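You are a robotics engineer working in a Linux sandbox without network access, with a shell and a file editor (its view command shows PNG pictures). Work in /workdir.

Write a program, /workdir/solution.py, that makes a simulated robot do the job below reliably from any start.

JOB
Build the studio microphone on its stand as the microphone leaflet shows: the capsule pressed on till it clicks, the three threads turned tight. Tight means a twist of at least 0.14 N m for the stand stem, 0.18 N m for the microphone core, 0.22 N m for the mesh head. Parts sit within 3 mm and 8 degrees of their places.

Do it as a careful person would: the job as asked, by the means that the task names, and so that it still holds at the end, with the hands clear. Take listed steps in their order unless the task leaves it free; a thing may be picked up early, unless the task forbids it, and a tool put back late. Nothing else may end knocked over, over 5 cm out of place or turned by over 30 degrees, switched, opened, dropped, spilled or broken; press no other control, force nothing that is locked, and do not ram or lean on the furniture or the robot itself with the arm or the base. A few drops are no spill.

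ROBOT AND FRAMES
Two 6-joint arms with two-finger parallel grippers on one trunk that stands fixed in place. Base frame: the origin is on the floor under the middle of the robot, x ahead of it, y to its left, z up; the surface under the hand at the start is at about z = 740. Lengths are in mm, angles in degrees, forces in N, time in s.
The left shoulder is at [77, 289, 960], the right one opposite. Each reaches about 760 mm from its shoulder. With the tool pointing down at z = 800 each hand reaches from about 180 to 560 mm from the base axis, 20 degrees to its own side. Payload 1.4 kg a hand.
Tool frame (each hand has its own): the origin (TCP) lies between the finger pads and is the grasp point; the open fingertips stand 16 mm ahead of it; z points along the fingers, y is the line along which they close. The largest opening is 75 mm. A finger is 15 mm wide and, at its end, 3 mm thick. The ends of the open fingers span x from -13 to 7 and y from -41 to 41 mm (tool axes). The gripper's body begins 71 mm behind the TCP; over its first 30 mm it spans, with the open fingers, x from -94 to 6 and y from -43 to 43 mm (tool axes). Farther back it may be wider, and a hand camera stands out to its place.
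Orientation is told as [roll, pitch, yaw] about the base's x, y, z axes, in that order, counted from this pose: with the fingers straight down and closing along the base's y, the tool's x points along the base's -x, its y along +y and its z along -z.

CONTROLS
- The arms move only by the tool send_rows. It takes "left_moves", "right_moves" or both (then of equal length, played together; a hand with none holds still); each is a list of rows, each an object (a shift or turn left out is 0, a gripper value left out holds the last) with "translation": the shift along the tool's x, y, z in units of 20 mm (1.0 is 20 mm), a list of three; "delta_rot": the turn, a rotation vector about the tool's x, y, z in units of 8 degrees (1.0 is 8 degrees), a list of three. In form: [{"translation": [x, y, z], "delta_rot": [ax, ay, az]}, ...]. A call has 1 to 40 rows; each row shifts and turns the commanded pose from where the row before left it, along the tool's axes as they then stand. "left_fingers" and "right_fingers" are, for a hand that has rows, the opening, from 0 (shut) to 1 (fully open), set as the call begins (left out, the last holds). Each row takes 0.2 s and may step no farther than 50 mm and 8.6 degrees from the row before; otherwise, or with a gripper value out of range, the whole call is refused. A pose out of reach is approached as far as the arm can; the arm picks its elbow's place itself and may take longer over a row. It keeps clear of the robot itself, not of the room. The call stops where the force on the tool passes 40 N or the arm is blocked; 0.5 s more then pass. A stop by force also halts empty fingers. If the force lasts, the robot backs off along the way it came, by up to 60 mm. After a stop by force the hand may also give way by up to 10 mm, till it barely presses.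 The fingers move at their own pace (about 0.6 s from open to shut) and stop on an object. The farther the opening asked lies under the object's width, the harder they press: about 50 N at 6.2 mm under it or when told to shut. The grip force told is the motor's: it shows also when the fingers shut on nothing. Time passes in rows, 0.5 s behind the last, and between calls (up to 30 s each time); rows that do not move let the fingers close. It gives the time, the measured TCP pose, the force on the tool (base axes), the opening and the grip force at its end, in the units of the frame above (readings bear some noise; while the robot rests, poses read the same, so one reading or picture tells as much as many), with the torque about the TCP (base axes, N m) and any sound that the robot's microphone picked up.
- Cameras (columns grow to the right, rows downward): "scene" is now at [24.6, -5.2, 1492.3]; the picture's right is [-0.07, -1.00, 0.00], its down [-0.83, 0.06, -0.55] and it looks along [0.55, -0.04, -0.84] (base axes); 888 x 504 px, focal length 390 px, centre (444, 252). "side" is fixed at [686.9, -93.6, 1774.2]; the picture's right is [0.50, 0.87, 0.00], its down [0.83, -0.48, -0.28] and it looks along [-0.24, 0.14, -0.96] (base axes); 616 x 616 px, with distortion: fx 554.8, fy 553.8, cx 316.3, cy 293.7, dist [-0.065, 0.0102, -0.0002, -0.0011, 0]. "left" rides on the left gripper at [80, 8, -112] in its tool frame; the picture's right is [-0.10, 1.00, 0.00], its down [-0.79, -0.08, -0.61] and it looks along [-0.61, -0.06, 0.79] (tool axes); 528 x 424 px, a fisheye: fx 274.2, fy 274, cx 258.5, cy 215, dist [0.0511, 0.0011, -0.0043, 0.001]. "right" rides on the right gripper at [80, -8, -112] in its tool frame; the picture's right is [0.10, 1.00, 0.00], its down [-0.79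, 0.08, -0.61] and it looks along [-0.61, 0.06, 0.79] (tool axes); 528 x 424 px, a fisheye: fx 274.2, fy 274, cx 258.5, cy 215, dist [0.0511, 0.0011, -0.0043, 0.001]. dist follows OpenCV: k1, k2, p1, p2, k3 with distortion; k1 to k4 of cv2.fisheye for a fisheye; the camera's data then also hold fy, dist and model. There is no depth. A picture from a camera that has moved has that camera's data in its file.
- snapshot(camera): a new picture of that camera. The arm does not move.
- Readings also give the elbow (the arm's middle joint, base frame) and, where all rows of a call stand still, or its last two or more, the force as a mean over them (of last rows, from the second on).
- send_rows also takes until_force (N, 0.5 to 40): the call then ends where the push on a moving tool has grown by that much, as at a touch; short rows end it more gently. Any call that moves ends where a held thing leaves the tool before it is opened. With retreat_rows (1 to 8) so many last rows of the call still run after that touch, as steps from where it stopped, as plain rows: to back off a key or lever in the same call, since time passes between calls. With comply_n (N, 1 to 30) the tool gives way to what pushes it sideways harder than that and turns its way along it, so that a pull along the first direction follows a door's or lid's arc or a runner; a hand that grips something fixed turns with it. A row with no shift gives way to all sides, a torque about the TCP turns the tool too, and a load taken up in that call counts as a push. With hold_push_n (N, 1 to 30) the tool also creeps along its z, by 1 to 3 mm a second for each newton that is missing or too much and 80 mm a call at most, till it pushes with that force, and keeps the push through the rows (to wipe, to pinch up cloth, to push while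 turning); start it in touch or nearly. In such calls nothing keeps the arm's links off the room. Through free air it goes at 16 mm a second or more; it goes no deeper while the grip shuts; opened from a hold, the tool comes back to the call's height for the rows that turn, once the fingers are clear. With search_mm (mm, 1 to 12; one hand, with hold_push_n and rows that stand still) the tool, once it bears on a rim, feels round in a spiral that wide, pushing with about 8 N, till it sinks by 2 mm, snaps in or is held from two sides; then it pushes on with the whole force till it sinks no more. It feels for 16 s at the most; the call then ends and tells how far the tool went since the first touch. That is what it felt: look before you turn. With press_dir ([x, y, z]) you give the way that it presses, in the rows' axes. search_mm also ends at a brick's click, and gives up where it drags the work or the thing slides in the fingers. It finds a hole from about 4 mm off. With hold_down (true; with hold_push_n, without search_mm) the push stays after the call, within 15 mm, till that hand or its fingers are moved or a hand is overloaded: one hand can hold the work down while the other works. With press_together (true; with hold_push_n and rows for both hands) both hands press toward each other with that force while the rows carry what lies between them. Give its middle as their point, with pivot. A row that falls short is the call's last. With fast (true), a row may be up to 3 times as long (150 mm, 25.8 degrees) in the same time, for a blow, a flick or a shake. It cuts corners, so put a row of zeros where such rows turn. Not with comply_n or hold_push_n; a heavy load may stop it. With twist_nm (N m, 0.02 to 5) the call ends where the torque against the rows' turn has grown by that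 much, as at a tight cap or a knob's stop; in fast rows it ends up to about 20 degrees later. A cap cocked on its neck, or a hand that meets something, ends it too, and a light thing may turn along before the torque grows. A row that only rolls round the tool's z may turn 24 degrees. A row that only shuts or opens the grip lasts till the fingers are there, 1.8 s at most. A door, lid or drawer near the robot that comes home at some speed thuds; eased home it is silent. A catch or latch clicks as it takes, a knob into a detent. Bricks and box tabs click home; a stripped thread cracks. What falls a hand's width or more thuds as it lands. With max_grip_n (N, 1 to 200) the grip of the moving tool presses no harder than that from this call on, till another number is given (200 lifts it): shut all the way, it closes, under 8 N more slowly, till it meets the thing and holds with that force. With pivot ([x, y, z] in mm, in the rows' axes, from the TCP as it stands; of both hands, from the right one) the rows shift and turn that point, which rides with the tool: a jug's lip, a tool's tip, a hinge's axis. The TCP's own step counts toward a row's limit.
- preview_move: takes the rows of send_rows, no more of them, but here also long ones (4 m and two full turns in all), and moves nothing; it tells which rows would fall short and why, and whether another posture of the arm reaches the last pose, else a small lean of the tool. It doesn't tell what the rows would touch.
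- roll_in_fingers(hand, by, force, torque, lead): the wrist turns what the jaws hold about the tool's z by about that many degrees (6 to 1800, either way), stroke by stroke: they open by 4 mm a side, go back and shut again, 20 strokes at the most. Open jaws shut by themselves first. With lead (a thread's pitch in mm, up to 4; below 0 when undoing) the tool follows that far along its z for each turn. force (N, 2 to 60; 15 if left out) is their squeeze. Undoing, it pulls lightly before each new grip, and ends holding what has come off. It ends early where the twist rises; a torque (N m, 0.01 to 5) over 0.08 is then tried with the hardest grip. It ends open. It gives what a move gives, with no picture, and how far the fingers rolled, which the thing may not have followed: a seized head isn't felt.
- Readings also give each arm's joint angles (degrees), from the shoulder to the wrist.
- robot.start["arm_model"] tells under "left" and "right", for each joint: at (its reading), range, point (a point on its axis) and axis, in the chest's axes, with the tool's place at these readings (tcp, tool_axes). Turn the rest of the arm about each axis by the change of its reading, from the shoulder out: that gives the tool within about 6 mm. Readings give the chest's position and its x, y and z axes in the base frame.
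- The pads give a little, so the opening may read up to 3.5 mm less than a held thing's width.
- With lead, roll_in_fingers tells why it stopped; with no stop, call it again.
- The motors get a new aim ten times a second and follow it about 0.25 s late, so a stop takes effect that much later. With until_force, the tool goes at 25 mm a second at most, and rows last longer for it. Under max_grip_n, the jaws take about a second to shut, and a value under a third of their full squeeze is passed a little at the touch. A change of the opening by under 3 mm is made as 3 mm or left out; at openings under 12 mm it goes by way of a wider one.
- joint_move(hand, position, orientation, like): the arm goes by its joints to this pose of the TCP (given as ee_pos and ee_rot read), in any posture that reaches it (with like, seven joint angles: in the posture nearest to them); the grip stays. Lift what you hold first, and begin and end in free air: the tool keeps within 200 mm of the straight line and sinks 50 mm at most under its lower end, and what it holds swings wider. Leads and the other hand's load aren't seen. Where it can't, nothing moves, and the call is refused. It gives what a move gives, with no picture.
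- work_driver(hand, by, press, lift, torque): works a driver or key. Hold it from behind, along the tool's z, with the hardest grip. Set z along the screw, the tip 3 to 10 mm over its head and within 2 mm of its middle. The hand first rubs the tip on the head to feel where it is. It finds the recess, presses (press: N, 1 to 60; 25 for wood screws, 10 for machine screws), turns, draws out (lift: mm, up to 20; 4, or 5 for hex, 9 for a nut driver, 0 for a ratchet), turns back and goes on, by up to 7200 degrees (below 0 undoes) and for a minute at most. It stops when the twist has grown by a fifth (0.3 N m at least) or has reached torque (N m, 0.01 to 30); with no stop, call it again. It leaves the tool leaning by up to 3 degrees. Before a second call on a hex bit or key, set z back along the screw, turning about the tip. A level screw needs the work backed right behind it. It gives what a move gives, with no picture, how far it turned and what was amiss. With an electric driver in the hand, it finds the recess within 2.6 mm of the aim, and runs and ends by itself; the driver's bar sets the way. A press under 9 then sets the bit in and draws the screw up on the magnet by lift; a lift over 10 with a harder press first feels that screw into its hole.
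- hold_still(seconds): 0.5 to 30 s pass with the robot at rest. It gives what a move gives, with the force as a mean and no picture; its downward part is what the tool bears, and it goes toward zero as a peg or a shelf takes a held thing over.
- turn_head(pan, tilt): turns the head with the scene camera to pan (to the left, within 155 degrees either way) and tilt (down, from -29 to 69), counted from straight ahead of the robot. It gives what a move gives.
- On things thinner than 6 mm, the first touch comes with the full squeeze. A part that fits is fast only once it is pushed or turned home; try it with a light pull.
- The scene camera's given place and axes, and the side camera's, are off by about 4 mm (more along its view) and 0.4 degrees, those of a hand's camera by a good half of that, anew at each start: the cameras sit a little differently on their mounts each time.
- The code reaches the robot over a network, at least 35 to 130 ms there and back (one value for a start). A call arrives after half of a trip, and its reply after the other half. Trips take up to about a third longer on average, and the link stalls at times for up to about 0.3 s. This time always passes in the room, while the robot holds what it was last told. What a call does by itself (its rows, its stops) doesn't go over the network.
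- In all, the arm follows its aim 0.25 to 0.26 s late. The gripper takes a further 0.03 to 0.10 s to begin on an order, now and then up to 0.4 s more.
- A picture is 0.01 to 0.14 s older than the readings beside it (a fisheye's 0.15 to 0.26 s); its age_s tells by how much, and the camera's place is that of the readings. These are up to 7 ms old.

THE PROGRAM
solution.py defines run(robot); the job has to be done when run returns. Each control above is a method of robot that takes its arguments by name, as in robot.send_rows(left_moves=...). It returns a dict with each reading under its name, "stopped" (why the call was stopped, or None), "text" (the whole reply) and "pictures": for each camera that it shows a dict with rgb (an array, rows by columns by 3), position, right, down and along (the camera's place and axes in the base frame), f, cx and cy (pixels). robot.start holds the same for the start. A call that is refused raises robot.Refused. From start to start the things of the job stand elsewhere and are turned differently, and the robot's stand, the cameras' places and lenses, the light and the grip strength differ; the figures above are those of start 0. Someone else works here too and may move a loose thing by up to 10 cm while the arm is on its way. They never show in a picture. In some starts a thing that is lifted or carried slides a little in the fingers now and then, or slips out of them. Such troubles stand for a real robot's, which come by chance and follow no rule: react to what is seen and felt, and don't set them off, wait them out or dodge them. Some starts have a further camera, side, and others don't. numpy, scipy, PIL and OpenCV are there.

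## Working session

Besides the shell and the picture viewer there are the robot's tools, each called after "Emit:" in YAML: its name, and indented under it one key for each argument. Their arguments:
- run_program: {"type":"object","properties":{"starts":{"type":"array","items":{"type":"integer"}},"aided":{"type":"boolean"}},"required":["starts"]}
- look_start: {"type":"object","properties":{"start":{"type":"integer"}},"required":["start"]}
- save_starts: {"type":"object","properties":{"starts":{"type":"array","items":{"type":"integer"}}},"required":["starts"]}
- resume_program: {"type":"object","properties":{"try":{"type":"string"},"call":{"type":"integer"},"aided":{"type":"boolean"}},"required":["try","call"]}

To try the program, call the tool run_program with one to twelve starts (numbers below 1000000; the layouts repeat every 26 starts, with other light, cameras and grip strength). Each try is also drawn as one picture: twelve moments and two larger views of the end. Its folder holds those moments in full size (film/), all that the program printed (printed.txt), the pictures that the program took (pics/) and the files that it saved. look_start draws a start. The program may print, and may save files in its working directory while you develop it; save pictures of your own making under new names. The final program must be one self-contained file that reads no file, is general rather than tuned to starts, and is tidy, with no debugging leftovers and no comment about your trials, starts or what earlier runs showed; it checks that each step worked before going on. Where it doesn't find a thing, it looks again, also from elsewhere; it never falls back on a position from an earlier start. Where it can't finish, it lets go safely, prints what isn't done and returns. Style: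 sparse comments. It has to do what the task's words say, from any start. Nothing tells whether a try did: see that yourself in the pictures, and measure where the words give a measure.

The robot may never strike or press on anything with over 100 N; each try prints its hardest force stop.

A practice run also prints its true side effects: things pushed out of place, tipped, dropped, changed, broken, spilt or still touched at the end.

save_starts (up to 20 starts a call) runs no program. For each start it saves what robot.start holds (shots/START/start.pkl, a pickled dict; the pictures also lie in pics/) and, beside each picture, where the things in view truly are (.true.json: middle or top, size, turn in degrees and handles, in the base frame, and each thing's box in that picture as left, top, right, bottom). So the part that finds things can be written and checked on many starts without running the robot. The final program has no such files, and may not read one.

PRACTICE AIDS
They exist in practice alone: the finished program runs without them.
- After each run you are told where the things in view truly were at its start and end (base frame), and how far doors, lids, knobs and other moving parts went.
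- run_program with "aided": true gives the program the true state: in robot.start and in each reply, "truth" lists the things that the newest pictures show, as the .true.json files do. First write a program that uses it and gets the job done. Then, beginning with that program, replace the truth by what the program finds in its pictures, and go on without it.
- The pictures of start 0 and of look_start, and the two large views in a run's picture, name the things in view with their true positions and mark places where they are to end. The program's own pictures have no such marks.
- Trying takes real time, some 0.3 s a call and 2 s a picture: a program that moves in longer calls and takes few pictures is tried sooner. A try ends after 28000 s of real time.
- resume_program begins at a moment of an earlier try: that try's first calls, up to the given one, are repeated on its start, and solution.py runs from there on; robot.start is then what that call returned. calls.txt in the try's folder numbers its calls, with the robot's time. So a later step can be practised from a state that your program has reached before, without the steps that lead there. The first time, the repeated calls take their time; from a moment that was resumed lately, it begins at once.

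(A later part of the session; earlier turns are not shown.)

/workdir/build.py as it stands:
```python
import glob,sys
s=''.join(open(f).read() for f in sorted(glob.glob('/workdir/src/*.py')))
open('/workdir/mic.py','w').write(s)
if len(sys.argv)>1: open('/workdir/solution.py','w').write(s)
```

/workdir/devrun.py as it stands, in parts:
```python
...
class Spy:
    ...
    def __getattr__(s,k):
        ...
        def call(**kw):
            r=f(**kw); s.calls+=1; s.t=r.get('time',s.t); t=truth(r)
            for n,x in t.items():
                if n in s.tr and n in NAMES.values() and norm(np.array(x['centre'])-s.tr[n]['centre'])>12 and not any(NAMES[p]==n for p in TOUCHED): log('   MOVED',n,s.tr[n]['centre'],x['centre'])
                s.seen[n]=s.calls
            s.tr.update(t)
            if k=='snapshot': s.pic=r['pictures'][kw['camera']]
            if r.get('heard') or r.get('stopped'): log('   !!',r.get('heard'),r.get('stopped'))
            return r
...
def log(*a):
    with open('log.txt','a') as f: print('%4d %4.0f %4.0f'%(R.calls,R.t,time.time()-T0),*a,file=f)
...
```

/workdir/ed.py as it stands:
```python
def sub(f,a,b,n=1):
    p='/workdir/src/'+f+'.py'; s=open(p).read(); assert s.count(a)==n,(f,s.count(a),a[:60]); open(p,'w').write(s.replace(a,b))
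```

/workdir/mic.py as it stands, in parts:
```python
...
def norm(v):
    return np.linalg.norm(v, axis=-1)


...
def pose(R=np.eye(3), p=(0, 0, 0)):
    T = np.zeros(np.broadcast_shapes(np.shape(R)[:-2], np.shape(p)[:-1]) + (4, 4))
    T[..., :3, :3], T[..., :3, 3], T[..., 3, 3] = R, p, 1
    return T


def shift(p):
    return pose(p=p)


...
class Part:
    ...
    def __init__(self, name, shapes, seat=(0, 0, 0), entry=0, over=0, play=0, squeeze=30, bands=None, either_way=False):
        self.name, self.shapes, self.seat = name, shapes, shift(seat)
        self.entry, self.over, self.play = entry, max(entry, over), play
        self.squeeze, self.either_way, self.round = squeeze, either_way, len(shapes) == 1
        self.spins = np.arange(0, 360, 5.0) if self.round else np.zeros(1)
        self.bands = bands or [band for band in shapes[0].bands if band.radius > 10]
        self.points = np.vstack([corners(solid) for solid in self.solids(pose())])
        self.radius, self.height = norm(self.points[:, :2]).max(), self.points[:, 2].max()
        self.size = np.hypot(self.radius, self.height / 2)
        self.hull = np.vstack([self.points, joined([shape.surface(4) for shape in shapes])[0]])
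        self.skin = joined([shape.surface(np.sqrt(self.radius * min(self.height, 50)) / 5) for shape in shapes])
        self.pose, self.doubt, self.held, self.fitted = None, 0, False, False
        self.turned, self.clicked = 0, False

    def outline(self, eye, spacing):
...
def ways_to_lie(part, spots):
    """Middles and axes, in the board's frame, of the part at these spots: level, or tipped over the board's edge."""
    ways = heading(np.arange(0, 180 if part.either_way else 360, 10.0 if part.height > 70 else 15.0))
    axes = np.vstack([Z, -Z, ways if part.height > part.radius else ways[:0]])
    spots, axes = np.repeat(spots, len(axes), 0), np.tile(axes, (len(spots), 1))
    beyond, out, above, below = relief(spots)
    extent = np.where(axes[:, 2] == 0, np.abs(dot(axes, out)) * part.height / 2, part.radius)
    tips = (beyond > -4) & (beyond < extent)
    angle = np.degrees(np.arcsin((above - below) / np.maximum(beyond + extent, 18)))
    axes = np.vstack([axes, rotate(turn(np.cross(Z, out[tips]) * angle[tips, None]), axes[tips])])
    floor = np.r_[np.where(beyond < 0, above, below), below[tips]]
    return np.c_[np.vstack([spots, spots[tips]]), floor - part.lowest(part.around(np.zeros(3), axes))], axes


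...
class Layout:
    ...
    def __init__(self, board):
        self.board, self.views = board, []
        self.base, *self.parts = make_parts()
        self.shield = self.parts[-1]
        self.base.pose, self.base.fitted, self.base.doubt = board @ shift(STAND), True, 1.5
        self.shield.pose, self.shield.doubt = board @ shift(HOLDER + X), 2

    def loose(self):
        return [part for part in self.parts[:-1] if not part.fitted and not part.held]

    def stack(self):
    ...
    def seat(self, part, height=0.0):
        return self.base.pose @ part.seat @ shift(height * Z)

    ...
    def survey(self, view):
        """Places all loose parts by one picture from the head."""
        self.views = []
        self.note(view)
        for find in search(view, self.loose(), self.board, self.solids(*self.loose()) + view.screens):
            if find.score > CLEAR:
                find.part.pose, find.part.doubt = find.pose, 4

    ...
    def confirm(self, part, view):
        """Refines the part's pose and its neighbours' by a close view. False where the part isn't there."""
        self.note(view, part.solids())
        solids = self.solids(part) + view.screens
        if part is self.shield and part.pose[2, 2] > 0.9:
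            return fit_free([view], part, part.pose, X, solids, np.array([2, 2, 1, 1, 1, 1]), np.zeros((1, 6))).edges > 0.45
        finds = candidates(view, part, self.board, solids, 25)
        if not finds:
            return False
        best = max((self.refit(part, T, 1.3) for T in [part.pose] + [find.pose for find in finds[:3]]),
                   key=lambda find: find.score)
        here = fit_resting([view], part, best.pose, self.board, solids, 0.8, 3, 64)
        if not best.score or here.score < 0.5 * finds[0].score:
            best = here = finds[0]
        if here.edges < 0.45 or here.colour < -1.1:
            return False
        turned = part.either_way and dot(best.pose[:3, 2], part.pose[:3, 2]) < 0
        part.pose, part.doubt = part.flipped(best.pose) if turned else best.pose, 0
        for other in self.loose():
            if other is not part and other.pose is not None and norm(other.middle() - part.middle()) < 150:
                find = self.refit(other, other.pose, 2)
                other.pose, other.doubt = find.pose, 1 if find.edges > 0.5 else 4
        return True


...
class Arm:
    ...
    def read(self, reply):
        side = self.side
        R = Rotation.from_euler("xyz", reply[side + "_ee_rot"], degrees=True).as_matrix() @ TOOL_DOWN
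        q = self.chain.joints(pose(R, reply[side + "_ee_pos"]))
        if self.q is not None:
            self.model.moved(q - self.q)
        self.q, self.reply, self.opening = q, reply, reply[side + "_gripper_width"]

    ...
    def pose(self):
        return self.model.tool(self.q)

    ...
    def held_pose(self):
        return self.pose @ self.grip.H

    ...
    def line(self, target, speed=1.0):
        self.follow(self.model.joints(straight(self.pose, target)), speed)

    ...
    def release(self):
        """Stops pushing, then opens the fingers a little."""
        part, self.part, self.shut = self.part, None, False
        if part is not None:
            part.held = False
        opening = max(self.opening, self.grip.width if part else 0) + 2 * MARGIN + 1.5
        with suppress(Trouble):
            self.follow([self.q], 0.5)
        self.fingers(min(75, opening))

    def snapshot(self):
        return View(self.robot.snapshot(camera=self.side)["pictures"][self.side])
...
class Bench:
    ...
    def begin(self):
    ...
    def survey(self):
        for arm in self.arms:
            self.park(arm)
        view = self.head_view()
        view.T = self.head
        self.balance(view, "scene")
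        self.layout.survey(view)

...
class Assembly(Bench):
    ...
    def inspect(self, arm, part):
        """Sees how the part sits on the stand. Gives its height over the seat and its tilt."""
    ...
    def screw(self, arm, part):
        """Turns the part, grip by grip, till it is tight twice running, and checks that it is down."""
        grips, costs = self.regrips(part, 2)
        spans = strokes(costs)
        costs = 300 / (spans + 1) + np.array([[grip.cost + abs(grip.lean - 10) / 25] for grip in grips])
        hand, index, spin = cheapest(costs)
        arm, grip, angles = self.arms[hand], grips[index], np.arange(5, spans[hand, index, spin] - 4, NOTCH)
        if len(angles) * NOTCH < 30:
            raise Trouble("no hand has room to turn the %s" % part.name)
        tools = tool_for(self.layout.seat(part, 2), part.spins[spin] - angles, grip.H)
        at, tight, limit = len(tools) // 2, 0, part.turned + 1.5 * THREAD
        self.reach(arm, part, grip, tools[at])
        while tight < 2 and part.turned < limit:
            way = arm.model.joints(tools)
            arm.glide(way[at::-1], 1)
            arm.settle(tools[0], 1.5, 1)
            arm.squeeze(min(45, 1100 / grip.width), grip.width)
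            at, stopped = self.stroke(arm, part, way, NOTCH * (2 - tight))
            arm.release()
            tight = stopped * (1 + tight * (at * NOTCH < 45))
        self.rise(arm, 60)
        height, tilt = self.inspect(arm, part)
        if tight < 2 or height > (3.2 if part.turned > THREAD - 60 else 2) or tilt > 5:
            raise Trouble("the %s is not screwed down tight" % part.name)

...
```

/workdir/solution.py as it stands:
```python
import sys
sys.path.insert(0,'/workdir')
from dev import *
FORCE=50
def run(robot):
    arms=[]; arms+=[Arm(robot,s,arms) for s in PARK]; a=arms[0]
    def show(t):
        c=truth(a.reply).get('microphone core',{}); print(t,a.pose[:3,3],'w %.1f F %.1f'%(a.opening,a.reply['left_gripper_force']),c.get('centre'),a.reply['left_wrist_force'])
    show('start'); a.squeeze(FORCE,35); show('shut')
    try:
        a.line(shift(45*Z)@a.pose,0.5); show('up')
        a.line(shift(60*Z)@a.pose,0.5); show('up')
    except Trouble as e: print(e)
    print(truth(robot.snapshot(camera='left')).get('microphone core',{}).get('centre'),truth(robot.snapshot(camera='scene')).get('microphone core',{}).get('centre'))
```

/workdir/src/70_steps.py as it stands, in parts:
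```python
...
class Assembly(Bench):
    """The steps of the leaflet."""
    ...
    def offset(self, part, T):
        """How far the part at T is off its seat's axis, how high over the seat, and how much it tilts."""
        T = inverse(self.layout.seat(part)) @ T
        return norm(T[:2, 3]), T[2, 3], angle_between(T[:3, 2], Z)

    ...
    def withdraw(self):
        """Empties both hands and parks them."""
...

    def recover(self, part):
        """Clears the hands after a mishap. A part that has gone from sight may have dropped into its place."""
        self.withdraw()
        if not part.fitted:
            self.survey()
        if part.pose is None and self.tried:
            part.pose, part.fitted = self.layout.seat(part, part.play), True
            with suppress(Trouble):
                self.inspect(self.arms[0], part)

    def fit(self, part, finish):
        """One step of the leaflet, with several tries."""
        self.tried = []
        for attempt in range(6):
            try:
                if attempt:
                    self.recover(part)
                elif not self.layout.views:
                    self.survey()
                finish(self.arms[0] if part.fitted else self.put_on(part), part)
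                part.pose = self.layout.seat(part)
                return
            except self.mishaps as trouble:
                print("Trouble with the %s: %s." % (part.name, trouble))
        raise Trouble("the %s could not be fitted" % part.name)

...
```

```bash
cd /workdir; python3 - <<'E'
from ed import sub
sub('37_sight','''        self.shield.pose, self.shield.doubt = board @ shift(HOLDER + X), 2

    def loose(self):
        return [part for part in self.parts[:-1] if not part.fitted and not part.held]
''','''        self.holder = board @ shift(HOLDER + X)
        self.shield.pose, self.shield.doubt = self.holder, 2

    def loose(self):
        return [part for part in self.parts if not part.fitted and not part.held and part.pose is not self.holder]
''')
sub('37_sight','''        if part is self.shield and part.pose[2, 2] > 0.9:
''','''        if part.pose is self.holder:
''')
sub('37_sight','''    axes = np.vstack([Z, -Z, ways if part.height > part.radius else ways[:0]])
''','''    axes = np.vstack([Z, -Z] * part.round + [ways] * (part.height > part.radius))
''')
sub('70_steps','''            with suppress(Trouble):
                self.inspect(self.arms[0], part)
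''','''            with suppress(Trouble):
                self.inspect(self.arms[0], part)
            if part is self.layout.shield and not part.fitted:
                part.pose = self.layout.holder
''')
sub('70_steps','''        while tight < 2 and part.turned < limit:
''','''        while tight < (2 if part.turned > THREAD - 60 else 4) and part.turned < limit:
''')
E
grep -n "part.pose" src/60_bench.py
```

```text
43:            if part.pose is None:
142:            if part.pose is None:
144:            if part.pose is None or clashes(part, part.pose, shunned):
147:            if part.pose is not None:
150:                shunned, part.pose = part.solids() + shunned * (attempt % 3 < 2), None
155:        arm, part.pose = move.arm, move.start
156:        T = tool_for(part.pose, move.spin, move.askew)
163:            part.pose = None
164:        if part.pose is None or (np.abs(part.pose - move.start)[:3, 2:] > [0.12, 4]).any():
167:        part.pose = shift(-astray) @ part.pose
168:        self.descend(arm, tool_like(part, part.pose, move.askew, T))
189:        part.pose, part.doubt = targets[target], 2
```

```bash
cd /workdir; python3 - <<'E'
from ed import sub
sub('37_sight','''    def loose(self):
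        return [part for part in self.parts if not part.fitted and not part.held and part.pose is not self.holder]
''','''    def in_holder(self, part):
        return part is self.shield and part.pose is not None and part.pose[2, 2] > 0.95

    def loose(self):
        return [part for part in self.parts if not (part.fitted or part.held or self.in_holder(part))]
''')
sub('37_sight','''        if part.pose is self.holder:
''','''        if self.in_holder(part):
''')
s=open('src/70_steps.py').read()
a=s.index('    def recover(self, part):'); b=s.index('    def fit(self, part, finish):')
s=s[:a]+'''    def recover(self, part):
        """Clears the hands after a mishap. A part that left them may have dropped into its place, or into its holder."""
        layout = self.layout
        self.withdraw()
        if part.pose is None and part.released is not None:
            if self.offset(part, part.released)[0] < 25:
                part.pose, part.fitted = layout.seat(part, part.play), True
            elif part is layout.shield and norm((part.released - layout.holder)[:2, 3]) < 25:
                part.pose = layout.holder
        if part.fitted:
            with suppress(Trouble):
                self.inspect(self.arms[0], part)
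        if not part.fitted:
            self.survey()

'''+s[b:]
open('src/70_steps.py','w').write(s)
sub('40_arm','''            part.held = False
''','''            part.held, part.released = False, self.held_pose
''')
sub('30_parts','''        self.turned, self.clicked = 0, False
''','''        self.turned, self.clicked, self.released = 0, False, None
''')
s=open('devrun.py').read()
s=s.replace("            if r.get('heard') or r.get('stopped')","            for q in r:\n                if 'out of reach' in q: log('   !!',q,r[q])\n            if r.get('heard') or r.get('stopped')")
open('devrun.py','w').write(s)
E
python3 build.py; cat > exp3.py <<'E'
import devrun,mic
from devrun import *
def run(robot):
    devrun.R=R=Spy(robot); J=Assembly(R)
    n=int(os.getcwd().split('start')[-1]); state={'done':False}
    rise=Assembly.rise; hover=Assembly.hover
    def drop(arm):
        state['done']=True; log('DROP at',arm.held_pose[:3,3])
        arm.run([arm.command]*3,40)
    def my_rise(j,arm,h=45):
        if arm.part is j.layout.shield and not state['done']:
            rise(j,arm,h)
            if n%4==1: arm.line(shift([-40,60,0])@arm.pose,.5)
            if n%4==2: arm.line(shift([-70,90,20])@arm.pose,.5)
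            if n%4==3: arm.line(shift([-12,5,0])@arm.pose,.5)
            drop(arm)
        else: rise(j,arm,h)
    Assembly.rise=my_rise
    try:
        J.begin(); J.layout.views=J.layout.views
        J.fit(J.layout.shield,J.seat_down); J.withdraw()
    except Exception: log(traceback.format_exc()); print(traceback.format_exc()[-200:])
E
printf "import sys\nsys.path.insert(0,'/workdir')\nfrom exp3 import run\n" > solution.py
```

```text
(no output)
```

Emit:
run_program:
  starts: [4,9,6,15]
  aided: true

```text
start 4: the program ran to its end; ended at 4 s after 5 calls; force stops 0; side effects: none; picture: runs/047_start4/film.png
truly, at the start (base frame, mm): rubber damper middle [330.0, 138.0, 754.0], turned -80.0 degrees; microphone sleeve middle [414.0, 209.0, 776.0], turned -97.0 degrees; trim ring middle [349.0, -77.0, 756.0], turned 156.0 degrees; pop shield middle [542.0, -210.0, 852.0], turned -90.0 degrees; stand stem middle [455.0, 153.0, 764.0], turned -92.0 degrees; microphone core middle [621.0, 298.0, 766.0], turned 2.0 degrees; microphone capsule middle [399.0, -157.0, 762.0], turned -107.0 degrees; mesh head middle [488.0, -82.0, 775.0], turned 95.0 degrees; microphone stand base middle [480.0, 30.0, 768.0], turned -90.0 degrees; microphone work board middle [470.0, 30.0, 754.0], turned -90.0 degrees; folded orange t-shirt middle [463.0, -410.0, 771.0], turned -89.0 degrees; folded orange t-shirt middle [473.0, -406.0, 750.0], turned -91.0 degrees
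truly, at the end (base frame, mm): rubber damper middle [330.0, 138.0, 754.0], turned -80.0 degrees; microphone sleeve middle [414.0, 209.0, 776.0], turned -97.0 degrees; trim ring middle [349.0, -77.0, 756.0], turned 156.0 degrees; pop shield middle [542.0, -210.0, 852.0], turned -90.0 degrees; stand stem middle [455.0, 153.0, 764.0], turned -92.0 degrees; microphone core middle [621.0, 298.0, 766.0], turned 2.0 degrees; microphone capsule middle [399.0, -157.0, 762.0], turned -107.0 degrees; mesh head middle [488.0, -82.0, 775.0], turned 95.0 degrees; folded orange t-shirt middle [463.0, -410.0, 771.0], turned -89.0 degrees; folded orange t-shirt middle [473.0, -406.0, 750.0], turned -91.0 degrees; earplug case middle [480.0, -695.0, 749.0], turned -2.0 degrees
 part.round + [ways] * (part.height > part.radius))
                                            ~~~~~~~^~~~~~~~~~~~~~~~~~~~~~~~~~~~~
TypeError: can't multiply sequence by non-int of type 'numpy.bool'

start 9: the program ran to its end; ended at 4 s after 5 calls; force stops 0; side effects: none; picture: runs/047_start9/film.png
truly, at the start (base frame, mm): rubber damper middle [431.0, 344.0, 757.0], turned 2.0 degrees; microphone sleeve middle [403.0, 181.0, 776.0], turned 84.0 degrees; trim ring middle [399.0, 8.0, 756.0], turned 44.0 degrees; pop shield middle [592.0, -160.0, 852.0], turned -90.0 degrees; stand stem middle [605.0, 393.0, 764.0], turned -176.0 degrees; microphone core middle [497.0, 378.0, 771.0], turned 175.0 degrees; microphone capsule middle [465.0, -84.0, 762.0], turned 39.0 degrees; mesh head middle [651.0, 192.0, 775.0], turned -177.0 degrees; microphone stand base middle [530.0, 80.0, 768.0], turned -90.0 degrees; microphone work board middle [520.0, 80.0, 754.0], turned -90.0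 degrees
truly, at the end (base frame, mm): rubber damper middle [431.0, 344.0, 757.0], turned 2.0 degrees; microphone sleeve middle [403.0, 181.0, 776.0], turned 84.0 degrees; trim ring middle [399.0, 8.0, 756.0], turned 44.0 degrees; pop shield middle [592.0, -160.0, 852.0], turned -90.0 degrees; stand stem middle [605.0, 393.0, 764.0], turned -176.0 degrees; microphone core middle [497.0, 378.0, 771.0], turned 175.0 degrees; microphone capsule middle [465.0, -84.0, 762.0], turned 39.0 degrees; mesh head middle [651.0, 192.0, 775.0], turned -177.0 degrees; folded orange t-shirt middle [513.0, -360.0, 771.0], turned -89.0 degrees; folded orange t-shirt middle [523.0, -356.0, 750.0], turned -91.0 degrees; earplug case middle [530.0, -645.0, 749.0], turned -2.0 degrees
 part.round + [ways] * (part.height > part.radius))
                                            ~~~~~~~^~~~~~~~~~~~~~~~~~~~~~~~~~~~~
TypeError: can't multiply sequence by non-int of type 'numpy.bool'

start 6: the program ran to its end; ended at 4 s after 5 calls; force stops 0; side effects: none; picture: runs/047_start6/film.png
truly, at the start (base frame, mm): rubber damper middle [497.0, 349.0, 753.0], turned -62.0 degrees; microphone sleeve middle [363.0, 290.0, 776.0], turned 0.0 degrees; trim ring middle [444.0, -242.0, 756.0], turned 157.0 degrees; pop shield middle [492.0, -210.0, 852.0], turned -90.0 degrees; stand stem middle [434.0, 253.0, 764.0], turned -90.0 degrees; microphone core middle [541.0, 205.0, 771.0], turned 80.0 degrees; microphone capsule middle [515.0, -136.0, 762.0], turned -27.0 degrees; mesh head middle [549.0, 7.0, 775.0], turned -93.0 degrees; microphone stand base middle [430.0, 30.0, 768.0], turned -90.0 degrees; microphone work board middle [420.0, 30.0, 754.0], turned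 -90.0 degrees
truly, at the end (base frame, mm): rubber damper middle [497.0, 349.0, 753.0], turned -62.0 degrees; microphone sleeve middle [363.0, 290.0, 776.0], turned 0.0 degrees; trim ring middle [444.0, -242.0, 756.0], turned 157.0 degrees; pop shield middle [492.0, -210.0, 852.0], turned -90.0 degrees; stand stem middle [434.0, 253.0, 764.0], turned -90.0 degrees; microphone core middle [541.0, 205.0, 771.0], turned 80.0 degrees; microphone capsule middle [515.0, -136.0, 762.0], turned -27.0 degrees; mesh head middle [549.0, 7.0, 775.0], turned -93.0 degrees; folded orange t-shirt middle [413.0, -410.0, 771.0], turned -89.0 degrees; folded orange t-shirt middle [423.0, -406.0, 750.0], turned -91.0 degrees; earplug case middle [430.0, -695.0, 749.0], turned -2.0 degrees; yellow block middle [465.0, 758.0, 752.0], turned -86.0 degrees; orange t-shirt middle [665.0, -456.0, 778.0], its own corners (two of the hem, then the upper outer ends) [[653.0, -475.0, 745.0], [662.0, -423.0, 746.0], [636.0, -367.0, 745.0], [726.0, -505.0, 745.0]], the middle of its top edge [658.0, -430.0, 813.0], 18% lying open
 part.round + [ways] * (part.height > part.radius))
                                            ~~~~~~~^~~~~~~~~~~~~~~~~~~~~~~~~~~~~
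TypeError: can't multiply sequence by non-int of type 'numpy.bool'

start 15: the program ran to its end; ended at 4 s after 5 calls; force stops 0; side effects: none; picture: runs/047_start15/film.png
truly, at the start (base frame, mm): rubber damper middle [341.0, 101.0, 757.0], turned -59.0 degrees; microphone sleeve middle [644.0, 248.0, 761.0], turned -84.0 degrees; trim ring middle [329.0, -87.0, 754.0], turned -101.0 degrees; pop shield middle [542.0, -160.0, 852.0], turned -90.0 degrees; stand stem middle [460.0, 219.0, 764.0], turned 60.0 degrees; microphone core middle [320.0, 311.0, 766.0], turned -171.0 degrees; microphone capsule middle [589.0, -65.0, 762.0], turned -99.0 degrees; mesh head middle [473.0, -93.0, 775.0], turned 126.0 degrees; microphone stand base middle [480.0, 80.0, 768.0], turned -90.0 degrees; microphone work board middle [470.0, 80.0, 754.0], turned -90.0 degrees; folded orange t-shirt middle [463.0, -360.0, 771.0], turned -89.0 degrees; folded orange t-shirt middle [473.0, -356.0, 750.0], turned -91.0 degrees; earplug case middle [480.0, -645.0, 749.0], turned -2.0 degrees
truly, at the end (base frame, mm): rubber damper middle [341.0, 101.0, 757.0], turned -59.0 degrees; microphone sleeve middle [644.0, 248.0, 761.0], turned -84.0 degrees; trim ring middle [329.0, -87.0, 754.0], turned -101.0 degrees; pop shield middle [542.0, -160.0, 852.0], turned -90.0 degrees; stand stem middle [460.0, 219.0, 764.0], turned 60.0 degrees; microphone core middle [320.0, 311.0, 766.0], turned -171.0 degrees; microphone capsule middle [589.0, -65.0, 762.0], turned -99.0 degrees; mesh head middle [473.0, -93.0, 775.0], turned 126.0 degrees; folded orange t-shirt middle [463.0, -360.0, 771.0], turned -89.0 degrees; folded orange t-shirt middle [473.0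, -356.0, 750.0], turned -91.0 degrees; earplug case middle [480.0, -645.0, 749.0], turned -2.0 degrees
 part.round + [ways] * (part.height > part.radius))
                                            ~~~~~~~^~~~~~~~~~~~~~~~~~~~~~~~~~~~~
TypeError: can't multiply sequence by non-int of type 'numpy.bool'
```

```bash
cd /workdir; grep -n "part.height > part.radius" src/*.py; wc -l src/*.py; cat exp3.py
```

```text
src/37_sight.py:244:    axes = np.vstack([Z, -Z] * part.round + [ways] * (part.height > part.radius))
src/37_sight.py:265:    while len(found) < (10 if part.height > part.radius else 4) and scores.max() > 0:
   215 src/10_geometry.py
   240 src/20_camera.py
   186 src/30_parts.py
    73 src/35_room.py
   405 src/37_sight.py
   370 src/40_arm.py
   167 src/50_grasp.py
   205 src/60_bench.py
   342 src/70_steps.py
  2203 total
import devrun,mic
from devrun import *
def run(robot):
    devrun.R=R=Spy(robot); J=Assembly(R)
    n=int(os.getcwd().split('start')[-1]); state={'done':False}
    rise=Assembly.rise; hover=Assembly.hover
    def drop(arm):
        state['done']=True; log('DROP at',arm.held_pose[:3,3])
        arm.run([arm.command]*3,40)
    def my_rise(j,arm,h=45):
        if arm.part is j.layout.shield and not state['done']:
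            rise(j,arm,h)
            if n%4==1: arm.line(shift([-40,60,0])@arm.pose,.5)
            if n%4==2: arm.line(shift([-70,90,20])@arm.pose,.5)
            if n%4==3: arm.line(shift([-12,5,0])@arm.pose,.5)
            drop(arm)
        else: rise(j,arm,h)
    Assembly.rise=my_rise
    try:
        J.begin(); J.layout.views=J.layout.views
        J.fit(J.layout.shield,J.seat_down); J.withdraw()
    except Exception: log(traceback.format_exc()); print(traceback.format_exc()[-200:])
```

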